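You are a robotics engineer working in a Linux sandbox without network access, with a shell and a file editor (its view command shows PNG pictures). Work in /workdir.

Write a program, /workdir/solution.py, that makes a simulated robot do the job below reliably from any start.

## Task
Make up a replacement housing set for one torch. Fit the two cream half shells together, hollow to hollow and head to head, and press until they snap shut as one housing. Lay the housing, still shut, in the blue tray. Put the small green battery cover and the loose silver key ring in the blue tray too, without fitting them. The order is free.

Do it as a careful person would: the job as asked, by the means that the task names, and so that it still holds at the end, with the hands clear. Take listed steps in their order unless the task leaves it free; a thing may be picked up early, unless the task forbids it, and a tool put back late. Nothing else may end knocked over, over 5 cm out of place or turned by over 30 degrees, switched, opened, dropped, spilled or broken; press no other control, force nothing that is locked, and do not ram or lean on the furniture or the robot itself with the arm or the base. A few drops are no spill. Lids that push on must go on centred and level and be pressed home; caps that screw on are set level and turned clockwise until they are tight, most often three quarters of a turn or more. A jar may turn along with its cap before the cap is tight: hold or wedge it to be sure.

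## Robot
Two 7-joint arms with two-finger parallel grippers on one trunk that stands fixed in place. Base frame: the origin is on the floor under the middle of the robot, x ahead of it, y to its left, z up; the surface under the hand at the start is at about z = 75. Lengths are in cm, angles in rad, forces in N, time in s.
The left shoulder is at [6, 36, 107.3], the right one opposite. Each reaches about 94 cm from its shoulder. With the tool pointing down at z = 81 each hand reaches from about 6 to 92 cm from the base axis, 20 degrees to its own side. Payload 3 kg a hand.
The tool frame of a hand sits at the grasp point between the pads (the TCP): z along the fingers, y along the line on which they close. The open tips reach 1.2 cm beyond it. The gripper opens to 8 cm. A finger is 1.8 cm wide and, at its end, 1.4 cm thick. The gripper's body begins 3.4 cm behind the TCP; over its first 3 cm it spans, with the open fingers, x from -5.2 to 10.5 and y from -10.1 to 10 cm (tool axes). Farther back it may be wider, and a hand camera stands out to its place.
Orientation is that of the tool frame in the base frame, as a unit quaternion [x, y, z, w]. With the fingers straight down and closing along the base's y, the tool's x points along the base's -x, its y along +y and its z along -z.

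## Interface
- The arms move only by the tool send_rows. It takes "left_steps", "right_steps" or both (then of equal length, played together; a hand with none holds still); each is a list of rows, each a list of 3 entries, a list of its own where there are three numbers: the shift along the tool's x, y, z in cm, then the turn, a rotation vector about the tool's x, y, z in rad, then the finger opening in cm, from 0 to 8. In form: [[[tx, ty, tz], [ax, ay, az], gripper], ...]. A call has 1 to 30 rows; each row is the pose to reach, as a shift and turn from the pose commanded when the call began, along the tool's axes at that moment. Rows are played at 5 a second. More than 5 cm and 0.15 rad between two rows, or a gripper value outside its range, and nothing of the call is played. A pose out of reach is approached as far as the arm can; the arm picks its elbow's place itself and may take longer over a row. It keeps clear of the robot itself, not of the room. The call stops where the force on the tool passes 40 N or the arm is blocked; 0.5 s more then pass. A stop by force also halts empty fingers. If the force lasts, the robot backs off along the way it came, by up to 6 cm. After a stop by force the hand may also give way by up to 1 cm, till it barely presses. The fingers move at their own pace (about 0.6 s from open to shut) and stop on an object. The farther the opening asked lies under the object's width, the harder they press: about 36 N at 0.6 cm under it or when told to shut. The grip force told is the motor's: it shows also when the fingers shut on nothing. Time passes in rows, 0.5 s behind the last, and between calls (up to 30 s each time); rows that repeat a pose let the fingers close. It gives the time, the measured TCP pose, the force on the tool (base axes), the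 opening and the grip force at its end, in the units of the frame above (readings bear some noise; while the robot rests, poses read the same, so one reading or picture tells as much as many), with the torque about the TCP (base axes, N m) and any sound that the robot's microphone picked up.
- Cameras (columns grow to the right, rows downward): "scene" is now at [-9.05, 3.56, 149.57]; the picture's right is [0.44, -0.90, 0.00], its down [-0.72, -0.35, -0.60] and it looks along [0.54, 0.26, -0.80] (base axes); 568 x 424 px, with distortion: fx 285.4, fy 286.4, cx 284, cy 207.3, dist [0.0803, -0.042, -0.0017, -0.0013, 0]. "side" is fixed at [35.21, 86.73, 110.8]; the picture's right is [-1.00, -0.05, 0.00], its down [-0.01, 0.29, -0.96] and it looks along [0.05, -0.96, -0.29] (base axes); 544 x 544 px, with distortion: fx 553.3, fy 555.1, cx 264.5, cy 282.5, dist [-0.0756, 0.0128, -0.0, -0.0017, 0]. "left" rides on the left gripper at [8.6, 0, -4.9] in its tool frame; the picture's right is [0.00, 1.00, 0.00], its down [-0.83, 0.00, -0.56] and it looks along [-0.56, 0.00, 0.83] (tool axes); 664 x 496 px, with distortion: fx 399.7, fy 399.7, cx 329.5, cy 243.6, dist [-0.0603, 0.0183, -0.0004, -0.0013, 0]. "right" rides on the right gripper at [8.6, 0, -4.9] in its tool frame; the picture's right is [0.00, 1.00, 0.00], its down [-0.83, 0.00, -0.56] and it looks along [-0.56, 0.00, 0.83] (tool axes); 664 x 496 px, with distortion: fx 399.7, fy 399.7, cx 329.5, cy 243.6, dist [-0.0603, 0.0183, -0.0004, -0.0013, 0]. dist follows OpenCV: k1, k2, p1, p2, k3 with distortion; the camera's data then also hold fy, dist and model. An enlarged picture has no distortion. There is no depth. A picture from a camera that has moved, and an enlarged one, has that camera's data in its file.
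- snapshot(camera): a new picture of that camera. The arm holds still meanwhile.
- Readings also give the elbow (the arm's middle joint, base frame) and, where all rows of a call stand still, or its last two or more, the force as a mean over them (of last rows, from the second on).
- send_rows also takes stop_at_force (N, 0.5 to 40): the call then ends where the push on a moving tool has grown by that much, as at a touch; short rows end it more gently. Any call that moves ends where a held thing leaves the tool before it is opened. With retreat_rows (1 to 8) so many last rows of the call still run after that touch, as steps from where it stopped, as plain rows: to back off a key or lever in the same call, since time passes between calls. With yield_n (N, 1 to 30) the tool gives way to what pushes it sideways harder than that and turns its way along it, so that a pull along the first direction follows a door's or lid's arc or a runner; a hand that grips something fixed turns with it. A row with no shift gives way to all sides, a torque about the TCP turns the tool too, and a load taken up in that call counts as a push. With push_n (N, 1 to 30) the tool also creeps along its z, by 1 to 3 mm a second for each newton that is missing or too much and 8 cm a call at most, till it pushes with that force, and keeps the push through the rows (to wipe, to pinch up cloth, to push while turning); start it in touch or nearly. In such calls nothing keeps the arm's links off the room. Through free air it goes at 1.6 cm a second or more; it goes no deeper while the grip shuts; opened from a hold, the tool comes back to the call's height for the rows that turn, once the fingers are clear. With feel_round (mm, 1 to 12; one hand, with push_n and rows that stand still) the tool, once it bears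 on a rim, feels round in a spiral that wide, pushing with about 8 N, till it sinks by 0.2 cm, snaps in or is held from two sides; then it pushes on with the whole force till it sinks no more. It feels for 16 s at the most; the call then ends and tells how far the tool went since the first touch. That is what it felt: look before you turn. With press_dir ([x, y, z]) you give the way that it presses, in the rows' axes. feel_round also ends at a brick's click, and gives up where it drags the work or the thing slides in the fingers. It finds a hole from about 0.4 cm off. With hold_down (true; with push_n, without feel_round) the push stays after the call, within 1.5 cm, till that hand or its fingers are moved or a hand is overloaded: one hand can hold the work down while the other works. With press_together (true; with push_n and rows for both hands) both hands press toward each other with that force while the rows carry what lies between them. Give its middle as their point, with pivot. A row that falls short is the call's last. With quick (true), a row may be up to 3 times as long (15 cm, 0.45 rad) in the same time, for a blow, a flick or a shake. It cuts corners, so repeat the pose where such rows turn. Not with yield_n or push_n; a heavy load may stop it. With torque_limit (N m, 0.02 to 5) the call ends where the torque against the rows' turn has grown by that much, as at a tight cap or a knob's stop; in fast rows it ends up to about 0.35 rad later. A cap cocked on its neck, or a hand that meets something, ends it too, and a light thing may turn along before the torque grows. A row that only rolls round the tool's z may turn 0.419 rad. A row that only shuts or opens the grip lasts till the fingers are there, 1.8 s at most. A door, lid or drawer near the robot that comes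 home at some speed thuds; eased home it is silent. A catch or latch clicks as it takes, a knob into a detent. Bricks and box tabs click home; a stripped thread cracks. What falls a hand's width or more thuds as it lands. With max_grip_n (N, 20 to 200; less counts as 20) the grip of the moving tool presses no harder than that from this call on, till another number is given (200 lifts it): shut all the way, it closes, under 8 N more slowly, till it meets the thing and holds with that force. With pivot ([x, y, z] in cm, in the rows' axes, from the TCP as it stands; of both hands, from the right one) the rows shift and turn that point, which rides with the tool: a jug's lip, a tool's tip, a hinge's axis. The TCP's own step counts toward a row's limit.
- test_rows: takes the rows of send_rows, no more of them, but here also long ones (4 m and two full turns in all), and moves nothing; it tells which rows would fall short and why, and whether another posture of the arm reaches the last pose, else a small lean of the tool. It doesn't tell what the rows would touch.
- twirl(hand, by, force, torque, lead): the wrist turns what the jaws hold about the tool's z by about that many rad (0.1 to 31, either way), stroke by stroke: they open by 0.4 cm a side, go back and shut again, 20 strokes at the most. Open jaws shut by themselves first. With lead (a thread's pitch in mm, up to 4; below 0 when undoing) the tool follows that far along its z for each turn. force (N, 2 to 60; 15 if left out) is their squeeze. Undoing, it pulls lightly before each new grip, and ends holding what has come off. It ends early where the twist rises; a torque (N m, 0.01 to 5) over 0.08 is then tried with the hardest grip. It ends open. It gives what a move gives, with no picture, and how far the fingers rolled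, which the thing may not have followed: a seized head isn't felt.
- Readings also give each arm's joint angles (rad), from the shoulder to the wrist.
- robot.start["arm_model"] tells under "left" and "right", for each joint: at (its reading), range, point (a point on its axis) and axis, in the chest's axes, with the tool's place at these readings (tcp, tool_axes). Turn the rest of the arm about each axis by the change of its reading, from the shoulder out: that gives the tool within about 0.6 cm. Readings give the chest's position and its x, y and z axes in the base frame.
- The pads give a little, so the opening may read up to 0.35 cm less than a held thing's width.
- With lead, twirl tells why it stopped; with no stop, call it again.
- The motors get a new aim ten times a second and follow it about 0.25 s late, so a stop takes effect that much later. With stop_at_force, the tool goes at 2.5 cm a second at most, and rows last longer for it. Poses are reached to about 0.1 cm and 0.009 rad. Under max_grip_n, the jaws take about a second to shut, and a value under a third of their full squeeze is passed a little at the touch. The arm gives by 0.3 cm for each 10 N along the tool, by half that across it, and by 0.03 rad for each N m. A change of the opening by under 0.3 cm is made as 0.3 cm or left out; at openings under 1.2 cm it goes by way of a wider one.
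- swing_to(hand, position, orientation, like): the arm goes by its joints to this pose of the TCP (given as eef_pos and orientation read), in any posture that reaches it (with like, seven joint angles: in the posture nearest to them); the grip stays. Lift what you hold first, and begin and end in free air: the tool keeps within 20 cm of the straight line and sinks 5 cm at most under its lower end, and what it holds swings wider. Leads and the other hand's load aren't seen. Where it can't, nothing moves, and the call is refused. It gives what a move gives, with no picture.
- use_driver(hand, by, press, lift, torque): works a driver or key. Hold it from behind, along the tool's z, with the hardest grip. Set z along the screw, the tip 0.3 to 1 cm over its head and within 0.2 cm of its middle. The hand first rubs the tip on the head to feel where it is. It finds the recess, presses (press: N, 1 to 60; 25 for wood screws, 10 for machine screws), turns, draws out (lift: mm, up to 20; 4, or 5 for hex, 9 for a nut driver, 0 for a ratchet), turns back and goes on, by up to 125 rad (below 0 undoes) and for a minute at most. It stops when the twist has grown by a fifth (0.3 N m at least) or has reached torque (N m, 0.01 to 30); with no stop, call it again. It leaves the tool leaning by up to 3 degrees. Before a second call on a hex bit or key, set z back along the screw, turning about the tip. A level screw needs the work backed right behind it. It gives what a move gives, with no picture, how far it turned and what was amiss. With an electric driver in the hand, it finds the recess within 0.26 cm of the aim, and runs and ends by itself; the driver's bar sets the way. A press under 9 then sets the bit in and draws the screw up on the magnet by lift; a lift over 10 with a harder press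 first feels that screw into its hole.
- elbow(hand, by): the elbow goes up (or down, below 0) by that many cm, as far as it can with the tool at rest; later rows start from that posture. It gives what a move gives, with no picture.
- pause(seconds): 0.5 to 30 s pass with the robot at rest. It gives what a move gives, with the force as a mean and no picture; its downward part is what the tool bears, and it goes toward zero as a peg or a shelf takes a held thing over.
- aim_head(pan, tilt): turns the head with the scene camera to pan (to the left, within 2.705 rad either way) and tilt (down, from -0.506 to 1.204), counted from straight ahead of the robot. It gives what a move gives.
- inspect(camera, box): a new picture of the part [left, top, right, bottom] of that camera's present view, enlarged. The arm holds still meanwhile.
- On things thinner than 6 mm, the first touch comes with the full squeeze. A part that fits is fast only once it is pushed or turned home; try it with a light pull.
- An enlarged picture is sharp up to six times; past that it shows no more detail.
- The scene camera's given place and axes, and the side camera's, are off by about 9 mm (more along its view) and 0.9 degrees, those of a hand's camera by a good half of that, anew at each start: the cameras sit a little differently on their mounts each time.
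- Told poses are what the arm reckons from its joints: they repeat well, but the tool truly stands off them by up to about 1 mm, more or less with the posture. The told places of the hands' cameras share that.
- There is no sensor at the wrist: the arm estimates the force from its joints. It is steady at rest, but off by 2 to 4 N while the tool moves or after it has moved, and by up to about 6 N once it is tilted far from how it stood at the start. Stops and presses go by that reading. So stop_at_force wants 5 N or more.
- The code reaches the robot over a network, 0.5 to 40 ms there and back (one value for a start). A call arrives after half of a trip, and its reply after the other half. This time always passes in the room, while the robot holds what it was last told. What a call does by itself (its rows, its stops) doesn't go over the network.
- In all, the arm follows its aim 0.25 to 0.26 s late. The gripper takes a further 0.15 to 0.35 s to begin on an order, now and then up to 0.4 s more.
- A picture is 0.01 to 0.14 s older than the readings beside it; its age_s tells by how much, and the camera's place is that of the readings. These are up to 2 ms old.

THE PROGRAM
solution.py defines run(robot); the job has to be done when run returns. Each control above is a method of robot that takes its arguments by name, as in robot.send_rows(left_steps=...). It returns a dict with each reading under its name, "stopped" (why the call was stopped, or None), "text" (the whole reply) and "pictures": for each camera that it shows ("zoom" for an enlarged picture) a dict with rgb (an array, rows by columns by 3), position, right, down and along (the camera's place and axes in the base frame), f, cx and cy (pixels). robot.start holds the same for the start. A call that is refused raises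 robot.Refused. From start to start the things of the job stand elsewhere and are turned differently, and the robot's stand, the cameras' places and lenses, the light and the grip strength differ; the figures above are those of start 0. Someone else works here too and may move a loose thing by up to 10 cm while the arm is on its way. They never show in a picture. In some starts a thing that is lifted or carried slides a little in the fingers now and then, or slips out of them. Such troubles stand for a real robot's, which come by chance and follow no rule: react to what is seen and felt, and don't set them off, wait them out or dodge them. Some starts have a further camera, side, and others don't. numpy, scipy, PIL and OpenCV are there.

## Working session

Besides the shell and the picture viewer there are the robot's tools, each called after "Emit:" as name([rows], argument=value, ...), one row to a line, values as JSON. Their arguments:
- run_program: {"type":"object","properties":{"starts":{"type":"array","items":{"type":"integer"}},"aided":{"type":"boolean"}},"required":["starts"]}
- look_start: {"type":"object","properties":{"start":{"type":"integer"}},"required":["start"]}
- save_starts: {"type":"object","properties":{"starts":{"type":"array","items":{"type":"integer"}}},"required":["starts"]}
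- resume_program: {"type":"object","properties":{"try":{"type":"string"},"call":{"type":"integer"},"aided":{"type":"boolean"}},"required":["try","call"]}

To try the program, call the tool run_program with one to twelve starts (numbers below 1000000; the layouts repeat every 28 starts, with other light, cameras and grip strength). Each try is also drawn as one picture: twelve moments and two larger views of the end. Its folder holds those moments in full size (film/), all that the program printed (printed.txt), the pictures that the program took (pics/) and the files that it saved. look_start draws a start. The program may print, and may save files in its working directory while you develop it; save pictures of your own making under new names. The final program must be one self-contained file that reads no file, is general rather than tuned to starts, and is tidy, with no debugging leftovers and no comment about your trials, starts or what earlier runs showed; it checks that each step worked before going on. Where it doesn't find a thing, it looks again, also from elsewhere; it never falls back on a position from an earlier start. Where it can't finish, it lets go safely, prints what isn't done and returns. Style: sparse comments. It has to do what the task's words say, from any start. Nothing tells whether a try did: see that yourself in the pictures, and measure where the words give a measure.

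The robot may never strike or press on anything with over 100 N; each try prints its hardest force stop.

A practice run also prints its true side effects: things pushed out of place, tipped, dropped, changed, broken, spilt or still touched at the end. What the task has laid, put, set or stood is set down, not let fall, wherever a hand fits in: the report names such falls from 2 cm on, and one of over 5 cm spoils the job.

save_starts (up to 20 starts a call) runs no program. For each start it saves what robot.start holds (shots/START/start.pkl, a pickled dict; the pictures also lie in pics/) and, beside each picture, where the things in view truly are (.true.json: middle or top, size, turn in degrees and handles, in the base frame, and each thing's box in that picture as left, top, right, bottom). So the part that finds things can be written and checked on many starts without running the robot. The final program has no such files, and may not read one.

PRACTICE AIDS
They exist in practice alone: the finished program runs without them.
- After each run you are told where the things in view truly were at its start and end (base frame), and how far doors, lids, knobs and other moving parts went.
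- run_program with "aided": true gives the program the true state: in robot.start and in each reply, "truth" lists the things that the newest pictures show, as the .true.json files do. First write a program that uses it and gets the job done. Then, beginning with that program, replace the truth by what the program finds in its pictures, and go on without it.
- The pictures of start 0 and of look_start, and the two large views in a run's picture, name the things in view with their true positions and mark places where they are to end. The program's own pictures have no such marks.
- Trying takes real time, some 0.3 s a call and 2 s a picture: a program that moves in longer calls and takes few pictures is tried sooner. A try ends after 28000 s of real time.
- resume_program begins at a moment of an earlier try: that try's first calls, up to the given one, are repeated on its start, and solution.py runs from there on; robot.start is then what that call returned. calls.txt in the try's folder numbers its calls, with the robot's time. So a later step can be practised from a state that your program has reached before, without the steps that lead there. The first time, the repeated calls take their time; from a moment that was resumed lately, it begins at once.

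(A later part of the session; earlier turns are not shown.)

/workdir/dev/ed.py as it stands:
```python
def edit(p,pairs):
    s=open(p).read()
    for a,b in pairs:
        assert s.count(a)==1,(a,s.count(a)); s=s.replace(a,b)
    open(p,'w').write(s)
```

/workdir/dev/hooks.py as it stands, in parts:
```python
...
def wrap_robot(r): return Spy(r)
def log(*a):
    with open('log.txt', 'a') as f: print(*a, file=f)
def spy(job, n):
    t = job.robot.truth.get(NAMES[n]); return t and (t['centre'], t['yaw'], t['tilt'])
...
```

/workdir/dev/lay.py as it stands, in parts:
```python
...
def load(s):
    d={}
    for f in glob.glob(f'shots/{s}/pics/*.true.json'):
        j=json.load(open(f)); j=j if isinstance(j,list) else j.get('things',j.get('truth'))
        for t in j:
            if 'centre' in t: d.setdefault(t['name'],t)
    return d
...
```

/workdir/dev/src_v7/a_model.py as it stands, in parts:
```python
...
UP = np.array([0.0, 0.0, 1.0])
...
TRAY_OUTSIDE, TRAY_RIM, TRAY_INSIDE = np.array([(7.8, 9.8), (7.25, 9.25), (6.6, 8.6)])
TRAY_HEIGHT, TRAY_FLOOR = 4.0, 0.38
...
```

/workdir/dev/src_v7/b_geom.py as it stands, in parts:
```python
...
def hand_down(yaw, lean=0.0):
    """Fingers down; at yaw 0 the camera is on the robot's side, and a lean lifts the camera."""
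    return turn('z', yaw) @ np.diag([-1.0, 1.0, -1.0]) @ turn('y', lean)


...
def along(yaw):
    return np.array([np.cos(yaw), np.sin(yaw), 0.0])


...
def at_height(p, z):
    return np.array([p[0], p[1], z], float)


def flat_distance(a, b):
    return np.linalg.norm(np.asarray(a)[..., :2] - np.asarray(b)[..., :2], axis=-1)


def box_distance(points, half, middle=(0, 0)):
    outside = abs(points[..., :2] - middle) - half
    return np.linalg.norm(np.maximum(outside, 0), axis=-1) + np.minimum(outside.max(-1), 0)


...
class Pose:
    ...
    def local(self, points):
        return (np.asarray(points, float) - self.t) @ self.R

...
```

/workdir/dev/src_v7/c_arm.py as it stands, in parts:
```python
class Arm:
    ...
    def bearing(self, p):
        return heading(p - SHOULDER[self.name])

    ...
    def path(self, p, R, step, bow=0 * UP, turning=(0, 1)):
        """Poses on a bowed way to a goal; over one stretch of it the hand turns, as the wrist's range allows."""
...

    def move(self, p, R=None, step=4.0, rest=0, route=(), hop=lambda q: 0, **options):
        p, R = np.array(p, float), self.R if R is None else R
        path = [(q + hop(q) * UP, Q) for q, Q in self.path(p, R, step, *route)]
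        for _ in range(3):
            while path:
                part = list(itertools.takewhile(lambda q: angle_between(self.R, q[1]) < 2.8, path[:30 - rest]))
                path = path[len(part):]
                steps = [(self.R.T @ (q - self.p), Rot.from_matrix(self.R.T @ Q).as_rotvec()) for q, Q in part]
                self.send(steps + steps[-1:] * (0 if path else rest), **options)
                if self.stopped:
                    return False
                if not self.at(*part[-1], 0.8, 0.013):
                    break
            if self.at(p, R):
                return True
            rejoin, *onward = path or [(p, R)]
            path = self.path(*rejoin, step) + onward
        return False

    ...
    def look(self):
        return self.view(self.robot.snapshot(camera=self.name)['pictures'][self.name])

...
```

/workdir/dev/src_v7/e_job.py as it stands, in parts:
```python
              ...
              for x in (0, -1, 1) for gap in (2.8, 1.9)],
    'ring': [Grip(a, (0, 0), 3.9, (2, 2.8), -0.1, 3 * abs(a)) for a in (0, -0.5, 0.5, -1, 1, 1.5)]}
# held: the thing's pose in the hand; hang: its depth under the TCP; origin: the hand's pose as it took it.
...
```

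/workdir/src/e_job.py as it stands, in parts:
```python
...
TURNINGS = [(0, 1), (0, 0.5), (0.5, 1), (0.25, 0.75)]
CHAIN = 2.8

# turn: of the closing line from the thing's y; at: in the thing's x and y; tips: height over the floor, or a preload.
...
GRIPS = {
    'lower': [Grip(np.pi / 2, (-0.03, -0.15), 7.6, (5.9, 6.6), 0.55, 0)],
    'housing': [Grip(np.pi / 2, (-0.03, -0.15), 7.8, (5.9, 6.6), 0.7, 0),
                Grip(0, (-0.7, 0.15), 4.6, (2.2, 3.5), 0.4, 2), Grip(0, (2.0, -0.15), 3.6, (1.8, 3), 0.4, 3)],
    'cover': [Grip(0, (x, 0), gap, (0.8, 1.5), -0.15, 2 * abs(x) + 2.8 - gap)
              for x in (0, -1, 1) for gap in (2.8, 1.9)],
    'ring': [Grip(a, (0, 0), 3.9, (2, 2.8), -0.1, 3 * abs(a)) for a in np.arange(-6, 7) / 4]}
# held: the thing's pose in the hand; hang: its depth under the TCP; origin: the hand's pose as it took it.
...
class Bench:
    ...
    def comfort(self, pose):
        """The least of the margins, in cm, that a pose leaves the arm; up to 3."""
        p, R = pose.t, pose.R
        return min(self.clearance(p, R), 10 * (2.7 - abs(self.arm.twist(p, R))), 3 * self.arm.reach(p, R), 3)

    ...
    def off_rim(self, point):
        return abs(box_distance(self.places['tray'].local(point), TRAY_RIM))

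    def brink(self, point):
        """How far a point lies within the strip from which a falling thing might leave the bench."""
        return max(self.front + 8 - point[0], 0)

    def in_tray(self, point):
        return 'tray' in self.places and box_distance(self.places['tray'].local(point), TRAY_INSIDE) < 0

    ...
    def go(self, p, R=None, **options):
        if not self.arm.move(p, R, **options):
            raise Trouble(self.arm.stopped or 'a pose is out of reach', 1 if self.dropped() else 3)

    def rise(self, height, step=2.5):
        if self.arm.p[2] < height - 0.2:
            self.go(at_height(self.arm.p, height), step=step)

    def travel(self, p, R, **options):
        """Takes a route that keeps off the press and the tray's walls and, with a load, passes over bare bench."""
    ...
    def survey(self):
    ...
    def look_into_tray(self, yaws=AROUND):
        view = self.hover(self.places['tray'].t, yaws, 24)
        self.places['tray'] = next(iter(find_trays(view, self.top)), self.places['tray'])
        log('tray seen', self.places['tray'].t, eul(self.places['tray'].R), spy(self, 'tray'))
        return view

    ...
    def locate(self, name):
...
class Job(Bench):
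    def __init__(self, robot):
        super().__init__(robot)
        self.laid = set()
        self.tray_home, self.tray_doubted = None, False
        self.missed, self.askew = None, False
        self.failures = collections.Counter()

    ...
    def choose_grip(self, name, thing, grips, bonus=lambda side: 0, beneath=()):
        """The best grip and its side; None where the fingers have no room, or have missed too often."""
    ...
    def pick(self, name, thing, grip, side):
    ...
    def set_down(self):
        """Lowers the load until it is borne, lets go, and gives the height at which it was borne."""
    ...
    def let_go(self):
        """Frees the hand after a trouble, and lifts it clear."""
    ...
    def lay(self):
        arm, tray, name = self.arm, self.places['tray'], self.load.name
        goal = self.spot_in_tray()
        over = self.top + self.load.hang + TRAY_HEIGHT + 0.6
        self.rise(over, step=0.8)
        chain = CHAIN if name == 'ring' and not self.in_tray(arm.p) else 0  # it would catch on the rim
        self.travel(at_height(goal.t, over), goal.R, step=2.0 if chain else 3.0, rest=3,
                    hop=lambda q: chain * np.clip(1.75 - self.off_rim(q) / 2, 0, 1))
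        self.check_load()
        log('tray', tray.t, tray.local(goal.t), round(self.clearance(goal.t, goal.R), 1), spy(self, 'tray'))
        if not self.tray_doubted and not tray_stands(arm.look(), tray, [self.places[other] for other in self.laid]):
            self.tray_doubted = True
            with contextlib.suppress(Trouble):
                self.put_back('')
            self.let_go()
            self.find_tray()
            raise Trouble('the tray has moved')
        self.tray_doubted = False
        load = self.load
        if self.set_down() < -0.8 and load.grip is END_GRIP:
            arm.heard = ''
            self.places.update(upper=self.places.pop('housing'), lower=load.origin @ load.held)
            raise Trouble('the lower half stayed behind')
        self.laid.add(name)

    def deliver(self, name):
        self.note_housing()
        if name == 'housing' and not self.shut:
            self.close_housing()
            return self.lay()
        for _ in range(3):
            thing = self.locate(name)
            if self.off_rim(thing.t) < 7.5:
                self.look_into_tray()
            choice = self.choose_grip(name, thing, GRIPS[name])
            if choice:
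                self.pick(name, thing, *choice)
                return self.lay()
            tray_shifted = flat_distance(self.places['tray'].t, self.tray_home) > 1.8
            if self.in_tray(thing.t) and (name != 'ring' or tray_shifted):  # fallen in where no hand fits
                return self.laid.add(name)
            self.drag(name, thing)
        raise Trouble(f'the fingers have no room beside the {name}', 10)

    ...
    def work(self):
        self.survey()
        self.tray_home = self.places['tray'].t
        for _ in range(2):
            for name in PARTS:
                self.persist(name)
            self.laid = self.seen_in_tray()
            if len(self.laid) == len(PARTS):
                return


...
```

```bash
cd /workdir && rm -rf dev/src_v8 && cp -r src dev/src_v8 && cp dev/src_v7/*.py src/ && python3 - <<'E'
from dev.ed import edit
edit('src/e_job.py',[
("CHAIN = 2.8\n",""),
("for a in (0, -0.5, 0.5, -1, 1, 1.5)]}","for a in np.arange(-6, 7) / 4]}"),
("""        chain = CHAIN if name == 'ring' and not self.in_tray(arm.p) else 0  # it would catch on the rim
        self.travel(at_height(goal.t, over), goal.R, step=2.0 if chain else 3.0, rest=3,
                    hop=lambda q: chain * np.clip(1.75 - self.off_rim(q) / 2, 0, 1))
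""","""        self.travel(at_height(goal.t, over), goal.R, step=2.0 if name == 'ring' else 3.0, rest=3)
"""),
("""        over = self.top + self.load.hang + TRAY_HEIGHT + 0.6
""","""        over = self.top + self.load.hang + TRAY_HEIGHT + 0.6  # just clear of the rim: what slips does not fall far
"""),
("""            tray_shifted = flat_distance(self.places['tray'].t, self.tray_home) > 1.8
            if self.in_tray(thing.t) and (name != 'ring' or tray_shifted):  # fallen in where no hand fits
""","""            if self.in_tray(thing.t):  # fallen in where no hand fits
"""),
("        self.tray_home, self.tray_doubted = None, False\n","        self.tray_doubted = False\n"),
("        self.tray_home = self.places['tray'].t\n",""),
])
edit('src/c_arm.py',[
("route=(), hop=lambda q: 0, **options):","route=(), **options):"),
("path = [(q + hop(q) * UP, Q) for q, Q in self.path(p, R, step, *route)]","path = self.path(p, R, step, *route)"),
])
E
cat > dev/x_cross.py <<'E'

def run(robot):
    job = Job(wrap_robot(robot)); arm = job.arm; rng = np.random.default_rng(int(arm.p[0] * 1000))
    job.survey()
    for k in range(26):
        try:
            if not job.load or k % 7 == 0:
                if job.load: job.set_down()
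                thing = job.locate('ring')
                job.look_into_tray()
                choice = job.choose_grip('ring', thing, GRIPS['ring'])
                if not choice: break
                job.pick('ring', thing, *choice)
            tray = job.places['tray']
            over = job.top + job.load.hang + TRAY_HEIGHT + 0.6
            job.rise(over + 3, step=0.8)
            a = arm.bearing(tray.t) + np.pi + rng.uniform(-0.5, 1.2)
            out, inn = tray.t + 15 * along(a), tray.t - 2 * along(a)
            R = hand_down(rng.uniform(0.3, 3.2))
            if min(job.comfort(Pose(R, at_height(q, over))) for q in (out, inn)) < 2 or job.brink(out) > 3: continue
            job.travel(at_height(out, over + 3), R, step=3.0)
            job.go(at_height(out, over), R, step=2.0, rest=2)
            log('cross')
            job.go(at_height(inn, over), R, step=2.0, rest=3)
            v = arm.look()
            log('done', k, arm.gap, spy(job, 'tray'), spy(job, 'ring'))
        except Trouble as t:
            log('TROUBLE', str(t)[:50], arm.p, round(float(box_distance(job.places['tray'].local(arm.p), TRAY_RIM)), 1))
            job.let_go()
            if 'found' in str(t): break
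    job.let_go()
E
sh dev/mk.sh dev/x_cross.py && echo ok
```

```text
ok
```

Emit:
run_program(starts=[272,277,278,281,282,285,289,291], aided=true)

```text
start 272: the program ran to its end; ended at 320 s after 155 calls; force stops 0; side effects: none; picture: runs/077_start272/film.png
truly, at the start (base frame, cm): lower shell middle [45.7, -7.2, 75.7], turned 122.0 degrees; blue parts tray top [46.6, 22.0, 75.3], turned -131.0 degrees; battery cover middle [63.5, 3.7, 75.2], turned 108.0 degrees; blue parts tray middle [46.6, 22.0, 77.0], turned -131.0 degrees; key ring middle [62.3, -0.5, 75.1], turned 166.0 degrees; press lever middle [73.9, 31.2, 100.2], turned to -0.0 degrees (shut 0.0, open 100.0); press ram middle [79.0, 27.0, 91.0], slid to -0.0 (shut 0.0, open 5.2); screw jar middle [66.0, 46.0, 78.0], turned 90.0 degrees; torch button middle [73.0, 41.3, 76.4], slid to -0.0 (shut 0.0, open 0.1); torch middle [74.0, 42.0, 76.2], turned 159.0 degrees; steel parts dish middle [50.0, 52.0, 76.7], turned 90.0 degrees; mating upper half middle [57.8, 2.0, 75.7], turned 90.0 degrees; tester power slider middle [90.3, 44.9, 81.7], slid to 0.0 (shut 0.0, open 1.0); light module middle [78.4, -16.1, 75.7], turned -131.0 degrees; light tester middle [96.0, 42.0, 78.1], turned 90.0 degrees; light module middle [78.1, -21.9, 75.5], turned -96.0 degrees
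truly, at the end (base frame, cm): lower shell middle [45.7, -7.2, 75.7], turned 122.0 degrees; blue parts tray top [46.6, 22.0, 75.3], turned -131.0 degrees; battery cover middle [63.5, 3.7, 75.2], turned 108.0 degrees; blue parts tray middle [46.6, 22.0, 77.0], turned -131.0 degrees; key ring middle [62.3, -0.5, 75.1], turned 166.0 degrees; mating upper half middle [57.8, 2.0, 75.7], turned 90.0 degrees; light module middle [78.4, -16.1, 75.7], turned -131.0 degrees; light module middle [81.6, -17.7, 75.7], turned -106.0 degrees; light module middle [78.1, -21.9, 75.5], turned -96.0 degrees; light module middle [82.3, -20.5, 75.7], turned 59.0 degrees; light module middle [89.8, -10.2, 75.5], turned 100.0 degrees; light module middle [88.0, -16.3, 75.8], turned -68.0 degrees; press ram middle [79.0, 27.0, 91.0], slid to -0.0 (shut 0.0, open 5.2); light module middle [86.3, -18.7, 75.7], turned -144.0 degrees; light module middle [91.0, -13.4, 75.7], turned -11.0 degrees; light module middle [90.0, -16.4, 75.7], turned -45.0 degrees
truly, parts that move: press lever turns from 0 (shut) to 100 (open) degrees: -0 at the start, -0 to -0 on the way, -0 at the end; press ram slides from 0 (shut) to 52 (open) mm: -0 at the start, -0 to -0 on the way, -0 at the end; torch button slides from 0 (shut) to 1 (open) mm: -0 at the start, -0 to -0 on the way, -0 at the end; tester power slider slides from 0 (shut) to 10 (open) mm: 0 at the start, 0 to 0 on the way, 0 at the end; tuck box lid turns from 0 (shut) to 150 (open) degrees: -0 at the start, -0 to -0 on the way, -0 at the end; module switch slides from 0 (shut) to 0 (open) mm: -0 at the start, -0 to -0 on the way, -0 at the end

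start 277: the program ran to its end; ended at 326 s after 189 calls; force stops 0; side effects: none; picture: runs/077_start277/film.png
truly, at the start (base frame, cm): lower shell middle [54.0, -12.2, 75.7], turned -17.0 degrees; blue parts tray top [49.6, 20.0, 75.3], turned 44.0 degrees; battery cover middle [58.9, -19.5, 75.2], turned 6.0 degrees; blue parts tray middle [49.6, 20.0, 77.0], turned 44.0 degrees; key ring middle [58.9, -36.1, 75.1], turned -113.0 degrees; press lever middle [68.9, 26.2, 100.2], turned to -0.0 degrees (shut 0.0, open 100.0); press ram middle [74.0, 22.0, 91.0], slid to -0.0 (shut 0.0, open 5.2); mating upper half middle [52.8, -3.0, 75.7], turned 90.0 degrees; light module middle [73.1, -27.0, 75.5], turned -96.0 degrees; light module middle [73.4, -21.1, 75.7], turned -131.0 degrees; screw jar middle [61.0, 41.0, 78.0], turned 90.0 degrees; torch button middle [68.0, 36.2, 76.4], slid to -0.0 (shut 0.0, open 0.1); light module middle [76.6, -22.7, 75.7], turned -106.0 degrees; light module middle [77.3, -25.5, 75.7], turned 59.0 degrees; light module middle [77.0, -30.9, 75.5], turned -80.0 degrees; torch middle [69.0, 37.0, 76.2], turned 159.0 degrees
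truly, at the end (base frame, cm): lower shell middle [54.0, -12.2, 75.7], turned -17.0 degrees; blue parts tray top [49.5, 20.4, 75.3], turned 44.0 degrees; battery cover middle [58.9, -19.5, 75.2], turned 6.0 degrees; blue parts tray middle [49.5, 20.4, 77.0], turned 44.0 degrees; key ring middle [49.1, 22.5, 75.5], turned 77.0 degrees; screw jar middle [61.0, 41.0, 78.0], turned 90.0 degrees; torch button middle [68.0, 36.2, 76.4], slid to -0.0 (shut 0.0, open 0.1); press lever middle [68.9, 26.2, 100.2], turned to -0.0 degrees (shut 0.0, open 100.0); press ram middle [74.0, 22.0, 91.0], slid to -0.0 (shut 0.0, open 5.2); torch middle [69.0, 37.0, 76.2], turned 159.0 degrees; steel parts dish middle [45.0, 47.0, 76.7], turned 90.0 degrees; mating upper half middle [52.8, -3.0, 75.7], turned 90.0 degrees; pliers middle [44.9, 58.8, 75.8], turned 180.0 degrees; kitchen scale middle [71.0, 54.0, 75.9], turned 90.0 degrees; tester power slider middle [85.3, 39.9, 81.7], slid to 0.0 (shut 0.0, open 1.0); light tester middle [91.0, 37.0, 78.1], turned 90.0 degrees
truly, parts that move: press lever turns from 0 (shut) to 100 (open) degrees: -0 at the start, -0 to -0 on the way, -0 at the end; press ram slides from 0 (shut) to 52 (open) mm: -0 at the start, -0 to -0 on the way, -0 at the end; torch button slides from 0 (shut) to 1 (open) mm: -0 at the start, -0 to -0 on the way, -0 at the end; tester power slider slides from 0 (shut) to 10 (open) mm: 0 at the start, 0 to 0 on the way, 0 at the end

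start 278: the program ran to its end; ended at 441 s after 272 calls; force stops 0; side effects: key ring was let fall 5 cm into its place; picture: runs/077_start278/film.png
truly, at the start (base frame, cm): lower shell middle [37.1, -14.9, 75.7], turned 50.0 degrees; blue parts tray top [40.7, 23.9, 75.3], turned -65.0 degrees; battery cover middle [61.4, -8.0, 75.2], turned 14.0 degrees; blue parts tray middle [40.7, 23.9, 77.0], turned -65.0 degrees; key ring middle [58.7, -21.6, 75.1], turned 88.0 degrees; press lever middle [68.9, 26.2, 100.2], turned to -0.0 degrees (shut 0.0, open 100.0); press ram middle [74.0, 22.0, 91.0], slid to -0.0 (shut 0.0, open 5.2); mating upper half middle [52.8, -3.0, 75.7], turned 90.0 degrees; screw jar middle [61.0, 41.0, 78.0], turned 90.0 degrees; torch button middle [68.0, 36.2, 76.4], slid to -0.0 (shut 0.0, open 0.1); torch middle [69.0, 37.0, 76.2], turned 159.0 degrees; light module middle [73.4, -21.1, 75.7], turned -131.0 degrees; light module middle [73.1, -27.0, 75.5], turned -96.0 degrees; steel parts dish middle [45.0, 47.0, 76.7], turned 90.0 degrees; light module middle [76.6, -22.7, 75.7], turned -106.0 degrees; light module middle [77.3, -25.5, 75.7], turned 59.0 degrees
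truly, at the end (base frame, cm): lower shell middle [37.1, -14.9, 75.7], turned 50.0 degrees; blue parts tray top [40.5, 24.5, 75.3], turned -66.0 degrees; battery cover middle [61.4, -8.0, 75.2], turned 14.0 degrees; blue parts tray middle [40.5, 24.5, 77.0], turned -66.0 degrees; key ring middle [41.3, 26.4, 75.5], turned -145.0 degrees; steel parts dish middle [45.0, 47.0, 76.7], turned 90.0 degrees; screw jar middle [61.0, 41.0, 78.0], turned 90.0 degrees; torch button middle [68.0, 36.2, 76.4], slid to -0.0 (shut 0.0, open 0.1); torch middle [69.0, 37.0, 76.2], turned 159.0 degrees; press lever middle [68.9, 26.2, 100.2], turned to -0.0 degrees (shut 0.0, open 100.0); mating upper half middle [52.8, -3.0, 75.7], turned 90.0 degrees; press ram middle [74.0, 22.0, 91.0], slid to -0.0 (shut 0.0, open 5.2); pliers middle [44.9, 58.8, 75.8], turned 180.0 degrees; kitchen scale middle [71.0, 54.0, 75.9], turned 90.0 degrees
truly, parts that move: press lever turns from 0 (shut) to 100 (open) degrees: -0 at the start, -0 to -0 on the way, -0 at the end; press ram slides from 0 (shut) to 52 (open) mm: -0 at the start, -0 to -0 on the way, -0 at the end; torch button slides from 0 (shut) to 1 (open) mm: -0 at the start, -0 to -0 on the way, -0 at the end; module switch slides from 0 (shut) to 0 (open) mm: -0 at the start, -0 to -0 on the way, -0 at the end

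start 281: the program ran to its end; ended at 326 s after 157 calls; force stops 0; side effects: none; picture: runs/077_start281/film.png
truly, at the start (base frame, cm): lower shell middle [57.3, -21.2, 75.7], turned 10.0 degrees; blue parts tray top [44.5, 22.3, 75.3], turned 171.0 degrees; battery cover middle [72.6, -0.9, 75.2], turned -176.0 degrees; blue parts tray middle [44.5, 22.3, 77.0], turned 171.0 degrees; key ring middle [62.9, 2.2, 75.1], turned 80.0 degrees; press lever middle [73.9, 31.2, 100.2], turned to -0.0 degrees (shut 0.0, open 100.0); press ram middle [79.0, 27.0, 91.0], slid to -0.0 (shut 0.0, open 5.2); screw jar middle [66.0, 46.0, 78.0], turned 90.0 degrees; mating upper half middle [57.8, 2.0, 75.7], turned 90.0 degrees; torch middle [74.0, 42.0, 76.2], turned 159.0 degrees; light module middle [78.1, -22.0, 75.5], turned -96.0 degrees; light module middle [78.4, -16.1, 75.7], turned -131.0 degrees; steel parts dish middle [50.0, 52.0, 76.7], turned 90.0 degrees; light module middle [82.3, -20.5, 75.7], turned 59.0 degrees; light module middle [81.6, -17.7, 75.7], turned -106.0 degrees; light module middle [82.0, -25.9, 75.5], turned -80.0 degrees
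truly, at the end (base frame, cm): lower shell middle [57.3, -21.2, 75.7], turned 10.0 degrees; blue parts tray top [44.5, 22.3, 75.3], turned 171.0 degrees; battery cover middle [72.6, -0.9, 75.2], turned -176.0 degrees; blue parts tray middle [44.5, 22.3, 77.0], turned 171.0 degrees; key ring middle [62.9, 2.2, 75.1], turned 80.0 degrees; mating upper half middle [57.8, 2.0, 75.7], turned 90.0 degrees; light module middle [78.4, -16.1, 75.7], turned -131.0 degrees; press ram middle [79.0, 27.0, 91.0], slid to -0.0 (shut 0.0, open 5.2); light module middle [81.6, -17.7, 75.7], turned -106.0 degrees; light module middle [78.1, -22.0, 75.5], turned -96.0 degrees; light module middle [82.3, -20.5, 75.7], turned 59.0 degrees; light module middle [89.8, -10.3, 75.5], turned 100.0 degrees; press lever middle [73.9, 31.2, 100.2], turned to -0.0 degrees (shut 0.0, open 100.0); light module middle [88.0, -16.3, 75.8], turned -68.0 degrees; light module middle [86.3, -18.7, 75.7], turned -144.0 degrees; light module middle [91.0, -13.5, 75.7], turned -11.0 degrees
truly, parts that move: press lever turns from 0 (shut) to 100 (open) degrees: -0 at the start, -0 to -0 on the way, -0 at the end; press ram slides from 0 (shut) to 52 (open) mm: -0 at the start, -0 to -0 on the way, -0 at the end; torch button slides from 0 (shut) to 1 (open) mm: -0 at the start, -0 to -0 on the way, -0 at the end; tuck box lid turns from 0 (shut) to 150 (open) degrees: -0 at the start, -0 to -0 on the way, -0 at the end; module switch slides from 0 (shut) to 0 (open) mm: -0 at the start, -0 to -0 on the way, -0 at the end

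start 282: the program ran to its end; ended at 310 s after 176 calls; force stops 0; side effects: none; picture: runs/077_start282/film.png
truly, at the start (base frame, cm): lower shell middle [34.5, 1.9, 75.7], turned -36.0 degrees; blue parts tray top [35.9, 26.6, 75.3], turned 40.0 degrees; battery cover middle [61.6, -22.3, 75.2], turned -140.0 degrees; blue parts tray middle [35.9, 26.6, 77.0], turned 40.0 degrees; key ring middle [60.6, -28.3, 75.1], turned -29.0 degrees; press lever middle [63.9, 26.2, 100.2], turned to -0.0 degrees (shut 0.0, open 100.0); press ram middle [69.0, 22.0, 91.0], slid to -0.0 (shut 0.0, open 5.2); light module middle [68.1, -26.9, 75.5], turned -96.0 degrees; light module middle [68.4, -21.1, 75.7], turned -131.0 degrees; light module middle [72.3, -25.5, 75.7], turned 59.0 degrees; light module middle [72.0, -30.9, 75.5], turned -80.0 degrees; light module middle [71.6, -22.7, 75.7], turned -106.0 degrees; screw jar middle [56.0, 41.0, 78.0], turned 90.0 degrees; light module middle [76.5, -27.5, 75.7], turned -95.0 degrees; light module middle [76.3, -23.7, 75.7], turned -144.0 degrees; torch button middle [63.0, 36.3, 76.4], slid to -0.0 (shut 0.0, open 0.1)
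truly, at the end (base frame, cm): lower shell middle [34.5, 1.9, 75.7], turned -36.0 degrees; blue parts tray top [36.8, 31.0, 75.3], turned 46.0 degrees; battery cover middle [64.0, -15.9, 75.2], turned -151.0 degrees; blue parts tray middle [36.8, 31.0, 77.0], turned 46.0 degrees; key ring middle [36.4, 32.5, 75.5], turned 89.0 degrees; steel parts dish middle [40.0, 47.1, 76.7], turned 90.0 degrees; screw jar middle [56.0, 41.0, 78.0], turned 90.0 degrees; torch button middle [63.0, 36.3, 76.4], slid to -0.0 (shut 0.0, open 0.1); pliers middle [39.9, 58.8, 75.8], turned -180.0 degrees; torch middle [64.0, 37.0, 76.2], turned 159.0 degrees; press lever middle [63.9, 26.2, 100.2], turned to -0.0 degrees (shut 0.0, open 100.0); press ram middle [69.0, 22.0, 91.0], slid to -0.0 (shut 0.0, open 5.2); kitchen scale middle [66.0, 54.0, 75.9], turned 90.0 degrees; mating upper half middle [47.8, -3.0, 75.7], turned 90.0 degrees; tester power slider middle [80.3, 39.9, 81.7], slid to 0.0 (shut 0.0, open 1.0)
truly, parts that move: press lever turns from 0 (shut) to 100 (open) degrees: -0 at the start, -0 to -0 on the way, -0 at the end; press ram slides from 0 (shut) to 52 (open) mm: -0 at the start, -0 to -0 on the way, -0 at the end; torch button slides from 0 (shut) to 1 (open) mm: -0 at the start, -0 to -0 on the way, -0 at the end; module switch slides from 0 (shut) to 0 (open) mm: -0 at the start, -0 to -0 on the way, -0 at the end; tester power slider slides from 0 (shut) to 10 (open) mm: 0 at the start, 0 to 0 on the way, 0 at the end

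start 285: the program ran to its end; ended at 328 s after 178 calls; force stops 0; side effects: none; picture: runs/077_start285/film.png
truly, at the start (base frame, cm): lower shell middle [42.5, -36.4, 75.7], turned 54.0 degrees; blue parts tray top [49.9, 16.7, 75.3], turned 41.0 degrees; battery cover middle [60.9, -8.8, 75.2], turned 75.0 degrees; blue parts tray middle [49.9, 16.7, 77.0], turned 41.0 degrees; key ring middle [64.2, -20.2, 75.1], turned -120.0 degrees; press lever middle [68.9, 26.2, 100.2], turned to -0.0 degrees (shut 0.0, open 100.0); press ram middle [74.0, 22.0, 91.0], slid to -0.0 (shut 0.0, open 5.2); torch button middle [68.0, 36.3, 76.4], slid to -0.0 (shut 0.0, open 0.1); mating upper half middle [52.8, -3.0, 75.7], turned 90.0 degrees; screw jar middle [61.0, 41.0, 78.0], turned 90.0 degrees; torch middle [69.0, 37.0, 76.2], turned 159.0 degrees; light module middle [73.1, -26.9, 75.5], turned -96.0 degrees; light module middle [73.4, -21.1, 75.7], turned -131.0 degrees; torch middle [72.8, -45.2, 76.2], turned 64.0 degrees; light module middle [77.0, -30.9, 75.5], turned -80.0 degrees; tester power slider middle [85.3, 39.9, 81.7], slid to 0.0 (shut 0.0, open 1.0)
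truly, at the end (base frame, cm): lower shell middle [42.5, -36.4, 75.7], turned 54.0 degrees; blue parts tray top [50.3, 17.3, 75.3], turned 41.0 degrees; battery cover middle [60.9, -8.8, 75.2], turned 75.0 degrees; blue parts tray middle [50.3, 17.3, 77.0], turned 41.0 degrees; key ring middle [50.9, 19.1, 75.5], turned 5.0 degrees; press ram middle [74.0, 22.0, 91.0], slid to -0.0 (shut 0.0, open 5.2); mating upper half middle [52.8, -3.0, 75.7], turned 90.0 degrees; press lever middle [68.9, 26.2, 100.2], turned to -0.0 degrees (shut 0.0, open 100.0); screw jar middle [61.0, 41.0, 78.0], turned 90.0 degrees; torch button middle [68.0, 36.3, 76.4], slid to -0.0 (shut 0.0, open 0.1); torch middle [69.0, 37.0, 76.2], turned 159.0 degrees; steel parts dish middle [45.0, 47.0, 76.7], turned 90.0 degrees; pliers middle [44.9, 58.8, 75.8], turned -180.0 degrees; tester power slider middle [85.3, 39.9, 81.7], slid to 0.0 (shut 0.0, open 1.0); light tester middle [91.0, 37.0, 78.1], turned 90.0 degrees; kitchen scale middle [71.0, 54.0, 75.9], turned 90.0 degrees
truly, parts that move: press lever turns from 0 (shut) to 100 (open) degrees: -0 at the start, -0 to -0 on the way, -0 at the end; press ram slides from 0 (shut) to 52 (open) mm: -0 at the start, -0 to -0 on the way, -0 at the end; torch button slides from 0 (shut) to 1 (open) mm: -0 at the start, -0 to -0 on the way, -0 at the end; tester power slider slides from 0 (shut) to 10 (open) mm: 0 at the start, 0 to 0 on the way, 0 at the end; module switch slides from 0 (shut) to 0 (open) mm: -0 at the start, -0 to -0 on the way, -0 at the end

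start 289: the program ran to its end; ended at 259 s after 145 calls; force stops 0; side effects: none; picture: runs/077_start289/film.png
truly, at the start (base frame, cm): lower shell middle [54.8, 8.6, 75.7], turned -2.0 degrees; blue parts tray top [40.5, 28.4, 75.3], turned -102.0 degrees; battery cover middle [59.8, -5.0, 75.2], turned -128.0 degrees; blue parts tray middle [40.5, 28.4, 77.0], turned -102.0 degrees; key ring middle [67.1, -12.3, 75.1], turned 108.0 degrees; press lever middle [68.9, 26.2, 100.2], turned to -0.0 degrees (shut 0.0, open 100.0); mating upper half middle [52.8, -3.0, 75.7], turned 90.0 degrees; press ram middle [74.0, 22.0, 91.0], slid to -0.0 (shut 0.0, open 5.2); light module middle [73.4, -21.1, 75.7], turned -131.0 degrees; screw jar middle [61.0, 41.0, 78.0], turned 90.0 degrees; steel parts dish middle [45.0, 47.0, 76.7], turned 90.0 degrees; light module middle [73.1, -26.9, 75.5], turned -96.0 degrees; light module middle [76.6, -22.7, 75.7], turned -106.0 degrees; light module middle [77.3, -25.5, 75.7], turned 59.0 degrees; torch middle [69.0, 37.0, 76.2], turned 159.0 degrees; light module middle [77.0, -30.9, 75.5], turned -80.0 degrees
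truly, at the end (base frame, cm): lower shell middle [54.8, 8.6, 75.7], turned -2.0 degrees; blue parts tray top [40.4, 28.5, 75.3], turned -102.0 degrees; battery cover middle [59.8, -5.0, 75.2], turned -128.0 degrees; blue parts tray middle [40.4, 28.5, 77.0], turned -102.0 degrees; key ring middle [39.5, 30.0, 75.5], turned 64.0 degrees; steel parts dish middle [45.0, 47.0, 76.7], turned 90.0 degrees; screw jar middle [61.0, 41.0, 78.0], turned 90.0 degrees; pliers middle [44.9, 58.8, 75.8], turned -180.0 degrees; torch middle [69.0, 37.0, 76.2], turned 159.0 degrees; press lever middle [68.9, 26.2, 100.2], turned to -0.0 degrees (shut 0.0, open 100.0); press ram middle [74.0, 22.0, 91.0], slid to -0.0 (shut 0.0, open 5.2); mating upper half middle [52.8, -3.0, 75.7], turned 90.0 degrees; kitchen scale middle [71.0, 54.0, 75.9], turned 90.0 degrees
truly, parts that move: press lever turns from 0 (shut) to 100 (open) degrees: -0 at the start, -0 to -0 on the way, -0 at the end; press ram slides from 0 (shut) to 52 (open) mm: -0 at the start, -0 to -0 on the way, -0 at the end; torch button slides from 0 (shut) to 1 (open) mm: -0 at the start, -0 to -0 on the way, -0 at the end; module switch slides from 0 (shut) to 0 (open) mm: -0 at the start, -0 to -0 on the way, -0 at the end; tester power slider slides from 0 (shut) to 10 (open) mm: 0 at the start, 0 to 0 on the way, 0 at the end

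start 291: the program ran to its end; ended at 92 s after 51 calls; force stops 0; side effects: none; picture: runs/077_start291/film.png
truly, at the start (base frame, cm): lower shell middle [57.5, -16.6, 75.7], turned -40.0 degrees; blue parts tray top [52.6, 13.2, 75.3], turned 46.0 degrees; battery cover middle [64.8, -6.8, 75.2], turned -77.0 degrees; blue parts tray middle [52.6, 13.2, 77.0], turned 46.0 degrees; key ring middle [71.1, -11.1, 75.1], turned 139.0 degrees; press lever middle [73.9, 21.2, 100.2], turned to -0.0 degrees (shut 0.0, open 100.0); light module middle [78.1, -32.0, 75.5], turned -96.0 degrees; light module middle [78.4, -26.1, 75.7], turned -131.0 degrees; steel parts dish middle [50.0, 42.0, 76.7], turned 90.0 degrees; light module middle [81.6, -27.7, 75.7], turned -106.0 degrees; light module middle [82.3, -30.5, 75.7], turned 59.0 degrees; screw jar middle [66.0, 36.0, 78.0], turned 90.0 degrees; light module middle [82.0, -35.9, 75.5], turned -80.0 degrees; mating upper half middle [57.8, -8.0, 75.7], turned 90.0 degrees; press ram middle [79.0, 17.0, 91.0], slid to -0.0 (shut 0.0, open 5.2); light module middle [86.3, -28.7, 75.7], turned -144.0 degrees
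truly, at the end (base frame, cm): lower shell middle [57.5, -16.6, 75.7], turned -40.0 degrees; blue parts tray top [52.6, 13.2, 75.3], turned 47.0 degrees; battery cover middle [64.8, -6.8, 75.2], turned -77.0 degrees; blue parts tray middle [52.6, 13.2, 77.0], turned 47.0 degrees; key ring middle [54.1, 4.3, 75.5], turned -95.0 degrees; press lever middle [73.9, 21.2, 100.2], turned to -0.0 degrees (shut 0.0, open 100.0); mating upper half middle [57.8, -8.0, 75.7], turned 90.0 degrees; press ram middle [79.0, 17.0, 91.0], slid to -0.0 (shut 0.0, open 5.2); screw jar middle [66.0, 36.0, 78.0], turned 90.0 degrees; torch button middle [73.0, 31.2, 76.4], slid to -0.0 (shut 0.0, open 0.1); torch middle [74.0, 32.0, 76.2], turned 159.0 degrees; steel parts dish middle [50.0, 42.0, 76.7], turned 90.0 degrees; pliers middle [49.9, 53.8, 75.8], turned 180.0 degrees; tester power slider middle [90.3, 34.9, 81.7], slid to 0.0 (shut 0.0, open 1.0)
truly, parts that move: press lever turns from 0 (shut) to 100 (open) degrees: -0 at the start, -0 to -0 on the way, -0 at the end; press ram slides from 0 (shut) to 52 (open) mm: -0 at the start, -0 to -0 on the way, -0 at the end; torch button slides from 0 (shut) to 1 (open) mm: -0 at the start, -0 to -0 on the way, -0 at the end; tester power slider slides from 0 (shut) to 10 (open) mm: 0 at the start, 0 to 0 on the way, 0 at the end
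```

```bash
cd /workdir && ls && for s in 277 278 282 285 289 291; do echo "== $s"; grep -E "cross|done|TROUBLE" runs/077_start$s/log.txt | cut -c1-200 | head -60; done
```

```text
__pycache__
dev
pics
runs
shots
solution.py
src
start0
== 277
cross
done 0 2.37 ([49.7, 20.1, 77.0], 44.0, 0) ([51.1, 21.1, 79.6], -76.0, 0)
cross
done 1 2.37 ([49.7, 20.1, 77.0], 44.0, 0) ([49.0, 21.6, 79.7], -51.0, 0)
cross
done 2 2.37 ([49.7, 20.2, 77.0], 44.0, 0) ([50.3, 21.7, 79.6], -82.0, 0)
cross
done 3 2.37 ([49.8, 20.2, 77.0], 44.0, 0) ([51.3, 21.3, 79.6], 15.0, 0)
cross
done 5 2.37 ([49.7, 20.3, 77.0], 43.0, 0) ([48.7, 21.7, 79.7], -99.0, 0)
cross
done 6 2.37 ([49.7, 20.3, 77.0], 44.0, 0) ([51.2, 21.4, 79.7], 14.0, 0)
cross
done 7 2.39 ([49.8, 20.3, 77.0], 44.0, 0) ([51.6, 21.2, 79.7], 34.0, 0)
cross
done 8 2.39 ([49.8, 20.3, 77.0], 44.0, 0) ([49.0, 22.2, 79.7], 152.0, 0)
cross
done 9 2.39 ([49.8, 20.3, 77.0], 44.0, 0) ([51.5, 21.6, 79.6], 19.0, 0)
cross
done 10 2.39 ([49.8, 20.3, 77.0], 44.0, 0) ([49.5, 22.4, 79.7], 123.0, 0)
cross
done 12 2.39 ([49.8, 20.3, 77.0], 44.0, 0) ([48.9, 22.2, 79.6], 49.0, 0)
cross
done 13 2.39 ([49.8, 20.3, 77.0], 44.0, 0) ([49.2, 22.3, 79.7], 67.0, 0)
cross
done 14 2.39 ([49.5, 20.4, 77.0], 44.0, 0) ([49.0, 21.9, 79.7], 98.0, 1)
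cross
done 15 2.39 ([49.5, 20.4, 77.0], 44.0, 0) ([50.7, 21.8, 79.7], 27.0, 1)
cross
done 16 2.39 ([49.5, 20.4, 77.0], 44.0, 0) ([49.5, 22.2, 79.7], 41.0, 1)
cross
done 18 2.39 ([49.5, 20.4, 77.0], 44.0, 0) ([49.4, 22.1, 79.8], 111.0, 1)
cross
done 19 2.39 ([49.5, 20.4, 77.0], 44.0, 0) ([49.4, 22.2, 79.6], 140.0, 1)
cross
done 20 2.39 ([49.5, 20.4, 77.0], 44.0, 0) ([49.5, 22.2, 79.7], 134.0, 1)
cross
done 22 2.39 ([49.5, 20.4, 77.0], 44.0, 0) ([49.1, 22.5, 79.7], 77.0, 0)
== 278
TROUBLE stopped in row 4 (right hand): the held thing left [ 53.63 -13.28  83.91] 32.1
cross
done 2 2.45 ([40.7, 24.0, 77.0], -65.0, 0) ([40.1, 25.7, 79.7], 126.0, 1)
cross
done 3 2.45 ([40.6, 24.0, 77.0], -65.0, 0) ([40.3, 25.8, 79.7], 165.0, 1)
cross
done 4 2.45 ([40.6, 24.1, 77.0], -66.0, 0) ([40.8, 25.9, 79.7], 147.0, 1)
cross
done 5 2.45 ([40.6, 24.1, 77.0], -66.0, 0) ([40.6, 25.9, 79.7], 107.0, 1)
TROUBLE stopped in row 4 (right hand): the held thing left [40.64 25.97 83.81] -5.5
cross
TROUBLE stopped in row 10 (right hand): the held thing lef [39.56 25.91 80.86] -5.3
cross
done 11 2.45 ([40.6, 24.2, 77.0], -66.0, 0) ([40.3, 26.2, 79.7], 46.0, 179)
cross
done 12 2.45 ([40.5, 24.4, 77.0], -66.0, 0) ([39.6, 25.9, 79.7], 153.0, 177)
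TROUBLE stopped in row 14 (right hand): the held thing lef [38.39 10.81 83.82] 4.1
TROUBLE stopped in row 3 (right hand): the held thing left [42.45  9.65 83.88] 7.1
TROUBLE stopped in row 4 (right hand): the held thing left [38.79  9.69 83.91] 5.6
TROUBLE the ring is not held [37.48 12.41 76.74] 2.6
TROUBLE the ring is not held [38.16 12.41 76.75] 2.9
cross
TROUBLE stopped in row 8 (right hand): the held thing left [40.95 22.66 80.83] -5.4
cross
done 22 2.38 ([40.5, 24.4, 77.0], -66.0, 0) ([40.1, 26.4, 79.6], -157.0, 179)
cross
TROUBLE stopped in row 3 (right hand): the held thing left [42.89 14.24 80.87] 3.1
cross
done 24 2.4 ([40.5, 24.5, 77.0], -66.0, 0) ([41.2, 26.4, 79.8], -147.0, 0)
== 282
cross
done 1 2.46 ([35.6, 27.2, 77.0], 40.0, 0) ([35.4, 28.5, 79.7], -40.0, 16)
cross
done 2 2.46 ([35.6, 27.2, 77.0], 39.0, 0) ([35.9, 28.5, 79.6], 62.0, 9)
cross
done 3 2.4 ([35.6, 27.2, 77.0], 40.0, 0) ([35.9, 28.7, 79.7], 4.0, 10)
cross
done 4 2.4 ([35.6, 27.2, 77.0], 39.0, 0) ([35.5, 28.7, 79.7], 7.0, 10)
cross
done 5 2.4 ([35.6, 27.2, 77.0], 40.0, 0) ([36.6, 28.6, 79.7], -70.0, 10)
cross
done 6 2.4 ([35.6, 27.2, 77.0], 40.0, 0) ([36.6, 28.6, 79.7], -59.0, 10)
cross
done 9 2.37 ([35.6, 27.3, 77.0], 40.0, 0) ([34.0, 28.7, 79.8], -61.0, 0)
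cross
done 10 2.37 ([35.5, 27.3, 77.0], 40.0, 0) ([34.4, 28.9, 79.7], -59.0, 0)
cross
done 11 2.37 ([35.5, 27.3, 77.0], 40.0, 0) ([34.8, 29.3, 79.7], -134.0, 1)
cross
done 12 2.37 ([36.8, 31.5, 77.0], 46.0, 0) ([35.7, 29.2, 79.8], -75.0, 0)
cross
done 13 2.37 ([36.8, 31.5, 77.0], 46.0, 0) ([35.4, 29.4, 79.8], -171.0, 0)
cross
done 18 2.37 ([36.9, 31.0, 77.0], 46.0, 0) ([35.8, 33.2, 79.7], 76.0, 0)
cross
done 19 2.37 ([36.9, 31.0, 77.0], 46.0, 0) ([36.1, 33.4, 79.7], 151.0, 1)
cross
done 21 2.37 ([36.9, 30.9, 77.0], 46.0, 0) ([36.3, 32.5, 79.7], 101.0, 2)
cross
done 22 2.37 ([36.8, 31.0, 77.0], 46.0, 0) ([35.3, 32.2, 79.7], 21.0, 2)
cross
done 23 2.37 ([36.8, 31.0, 77.0], 46.0, 0) ([35.8, 32.4, 79.8], 62.0, 2)
cross
done 24 2.37 ([36.8, 31.0, 77.0], 46.0, 0) ([36.4, 32.4, 79.7], 89.0, 2)
== 285
cross
done 0 2.45 ([50.0, 16.8, 77.0], 41.0, 0) ([50.3, 18.7, 79.8], -88.0, 2)
cross
done 3 2.45 ([50.0, 16.8, 77.0], 41.0, 0) ([49.4, 18.7, 79.8], 28.0, 4)
cross
TROUBLE stopped in row 6 (right hand): the held thing left [51.27 11.91 80.8 ] -4.6
cross
done 6 2.38 ([50.0, 16.9, 77.0], 41.0, 0) ([51.7, 17.9, 79.7], -127.0, 0)
cross
done 7 2.38 ([50.1, 16.9, 77.0], 41.0, 0) ([49.9, 18.7, 79.8], -125.0, 1)
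cross
done 9 2.38 ([50.1, 16.9, 77.0], 41.0, 0) ([49.5, 18.7, 79.7], -149.0, 2)
cross
done 11 2.38 ([50.1, 16.9, 77.0], 41.0, 0) ([49.8, 18.8, 79.7], -167.0, 2)
cross
done 12 2.38 ([50.1, 16.9, 77.0], 41.0, 0) ([51.0, 18.6, 79.8], -56.0, 1)
cross
done 14 2.38 ([50.4, 17.3, 77.0], 41.0, 0) ([51.6, 17.9, 79.7], -148.0, 1)
cross
done 15 2.38 ([50.4, 17.3, 77.0], 41.0, 0) ([50.5, 18.7, 79.8], -141.0, 1)
cross
done 16 2.38 ([50.4, 17.3, 77.0], 41.0, 0) ([51.5, 18.6, 79.8], -38.0, 1)
cross
done 18 2.38 ([50.4, 17.3, 77.0], 41.0, 0) ([49.3, 18.8, 79.8], -15.0, 1)
cross
done 19 2.38 ([50.4, 17.3, 77.0], 41.0, 0) ([50.2, 18.8, 79.7], -130.0, 1)
cross
done 22 2.38 ([50.3, 17.3, 77.0], 41.0, 0) ([51.0, 19.1, 79.8], -68.0, 1)
cross
done 24 2.38 ([50.3, 17.3, 77.0], 41.0, 0) ([51.1, 19.2, 79.8], 3.0, 1)
== 289
cross
done 0 2.47 ([40.5, 28.4, 77.0], -102.0, 0) ([39.1, 30.0, 79.7], 163.0, 0)
cross
done 3 2.47 ([40.5, 28.4, 77.0], -102.0, 0) ([39.8, 30.2, 79.8], -165.0, 0)
cross
done 5 2.47 ([40.5, 28.4, 77.0], -102.0, 0) ([39.7, 30.3, 79.7], 111.0, 3)
cross
done 7 2.37 ([40.5, 28.5, 77.0], -102.0, 0) ([40.6, 30.2, 79.7], 24.0, 0)
cross
done 10 2.37 ([40.5, 28.5, 77.0], -102.0, 0) ([40.7, 30.2, 79.8], 8.0, 0)
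cross
done 12 2.37 ([40.5, 28.5, 77.0], -102.0, 0) ([40.4, 30.3, 79.6], 156.0, 0)
cross
done 15 2.37 ([40.5, 28.5, 77.0], -102.0, 0) ([40.2, 30.3, 79.7], 149.0, 0)
cross
done 16 2.37 ([40.5, 28.5, 77.0], -102.0, 0) ([40.2, 30.3, 79.6], 118.0, 0)
cross
done 22 2.37 ([40.4, 28.5, 77.0], -102.0, 0) ([41.0, 30.0, 79.7], 55.0, 1)
cross
done 23 2.37 ([40.4, 28.5, 77.0], -102.0, 0) ([39.0, 30.0, 79.7], 14.0, 1)
cross
done 24 2.37 ([40.4, 28.5, 77.0], -102.0, 0) ([39.5, 30.0, 79.6], 64.0, 1)
== 291
cross
done 0 2.44 ([52.6, 13.2, 77.0], 47.0, 0) ([53.2, 15.2, 79.8], 146.0, 0)
cross
TROUBLE stopped in row 6 (right hand): the held thing left [52.91  7.68 80.95] -3.4
```

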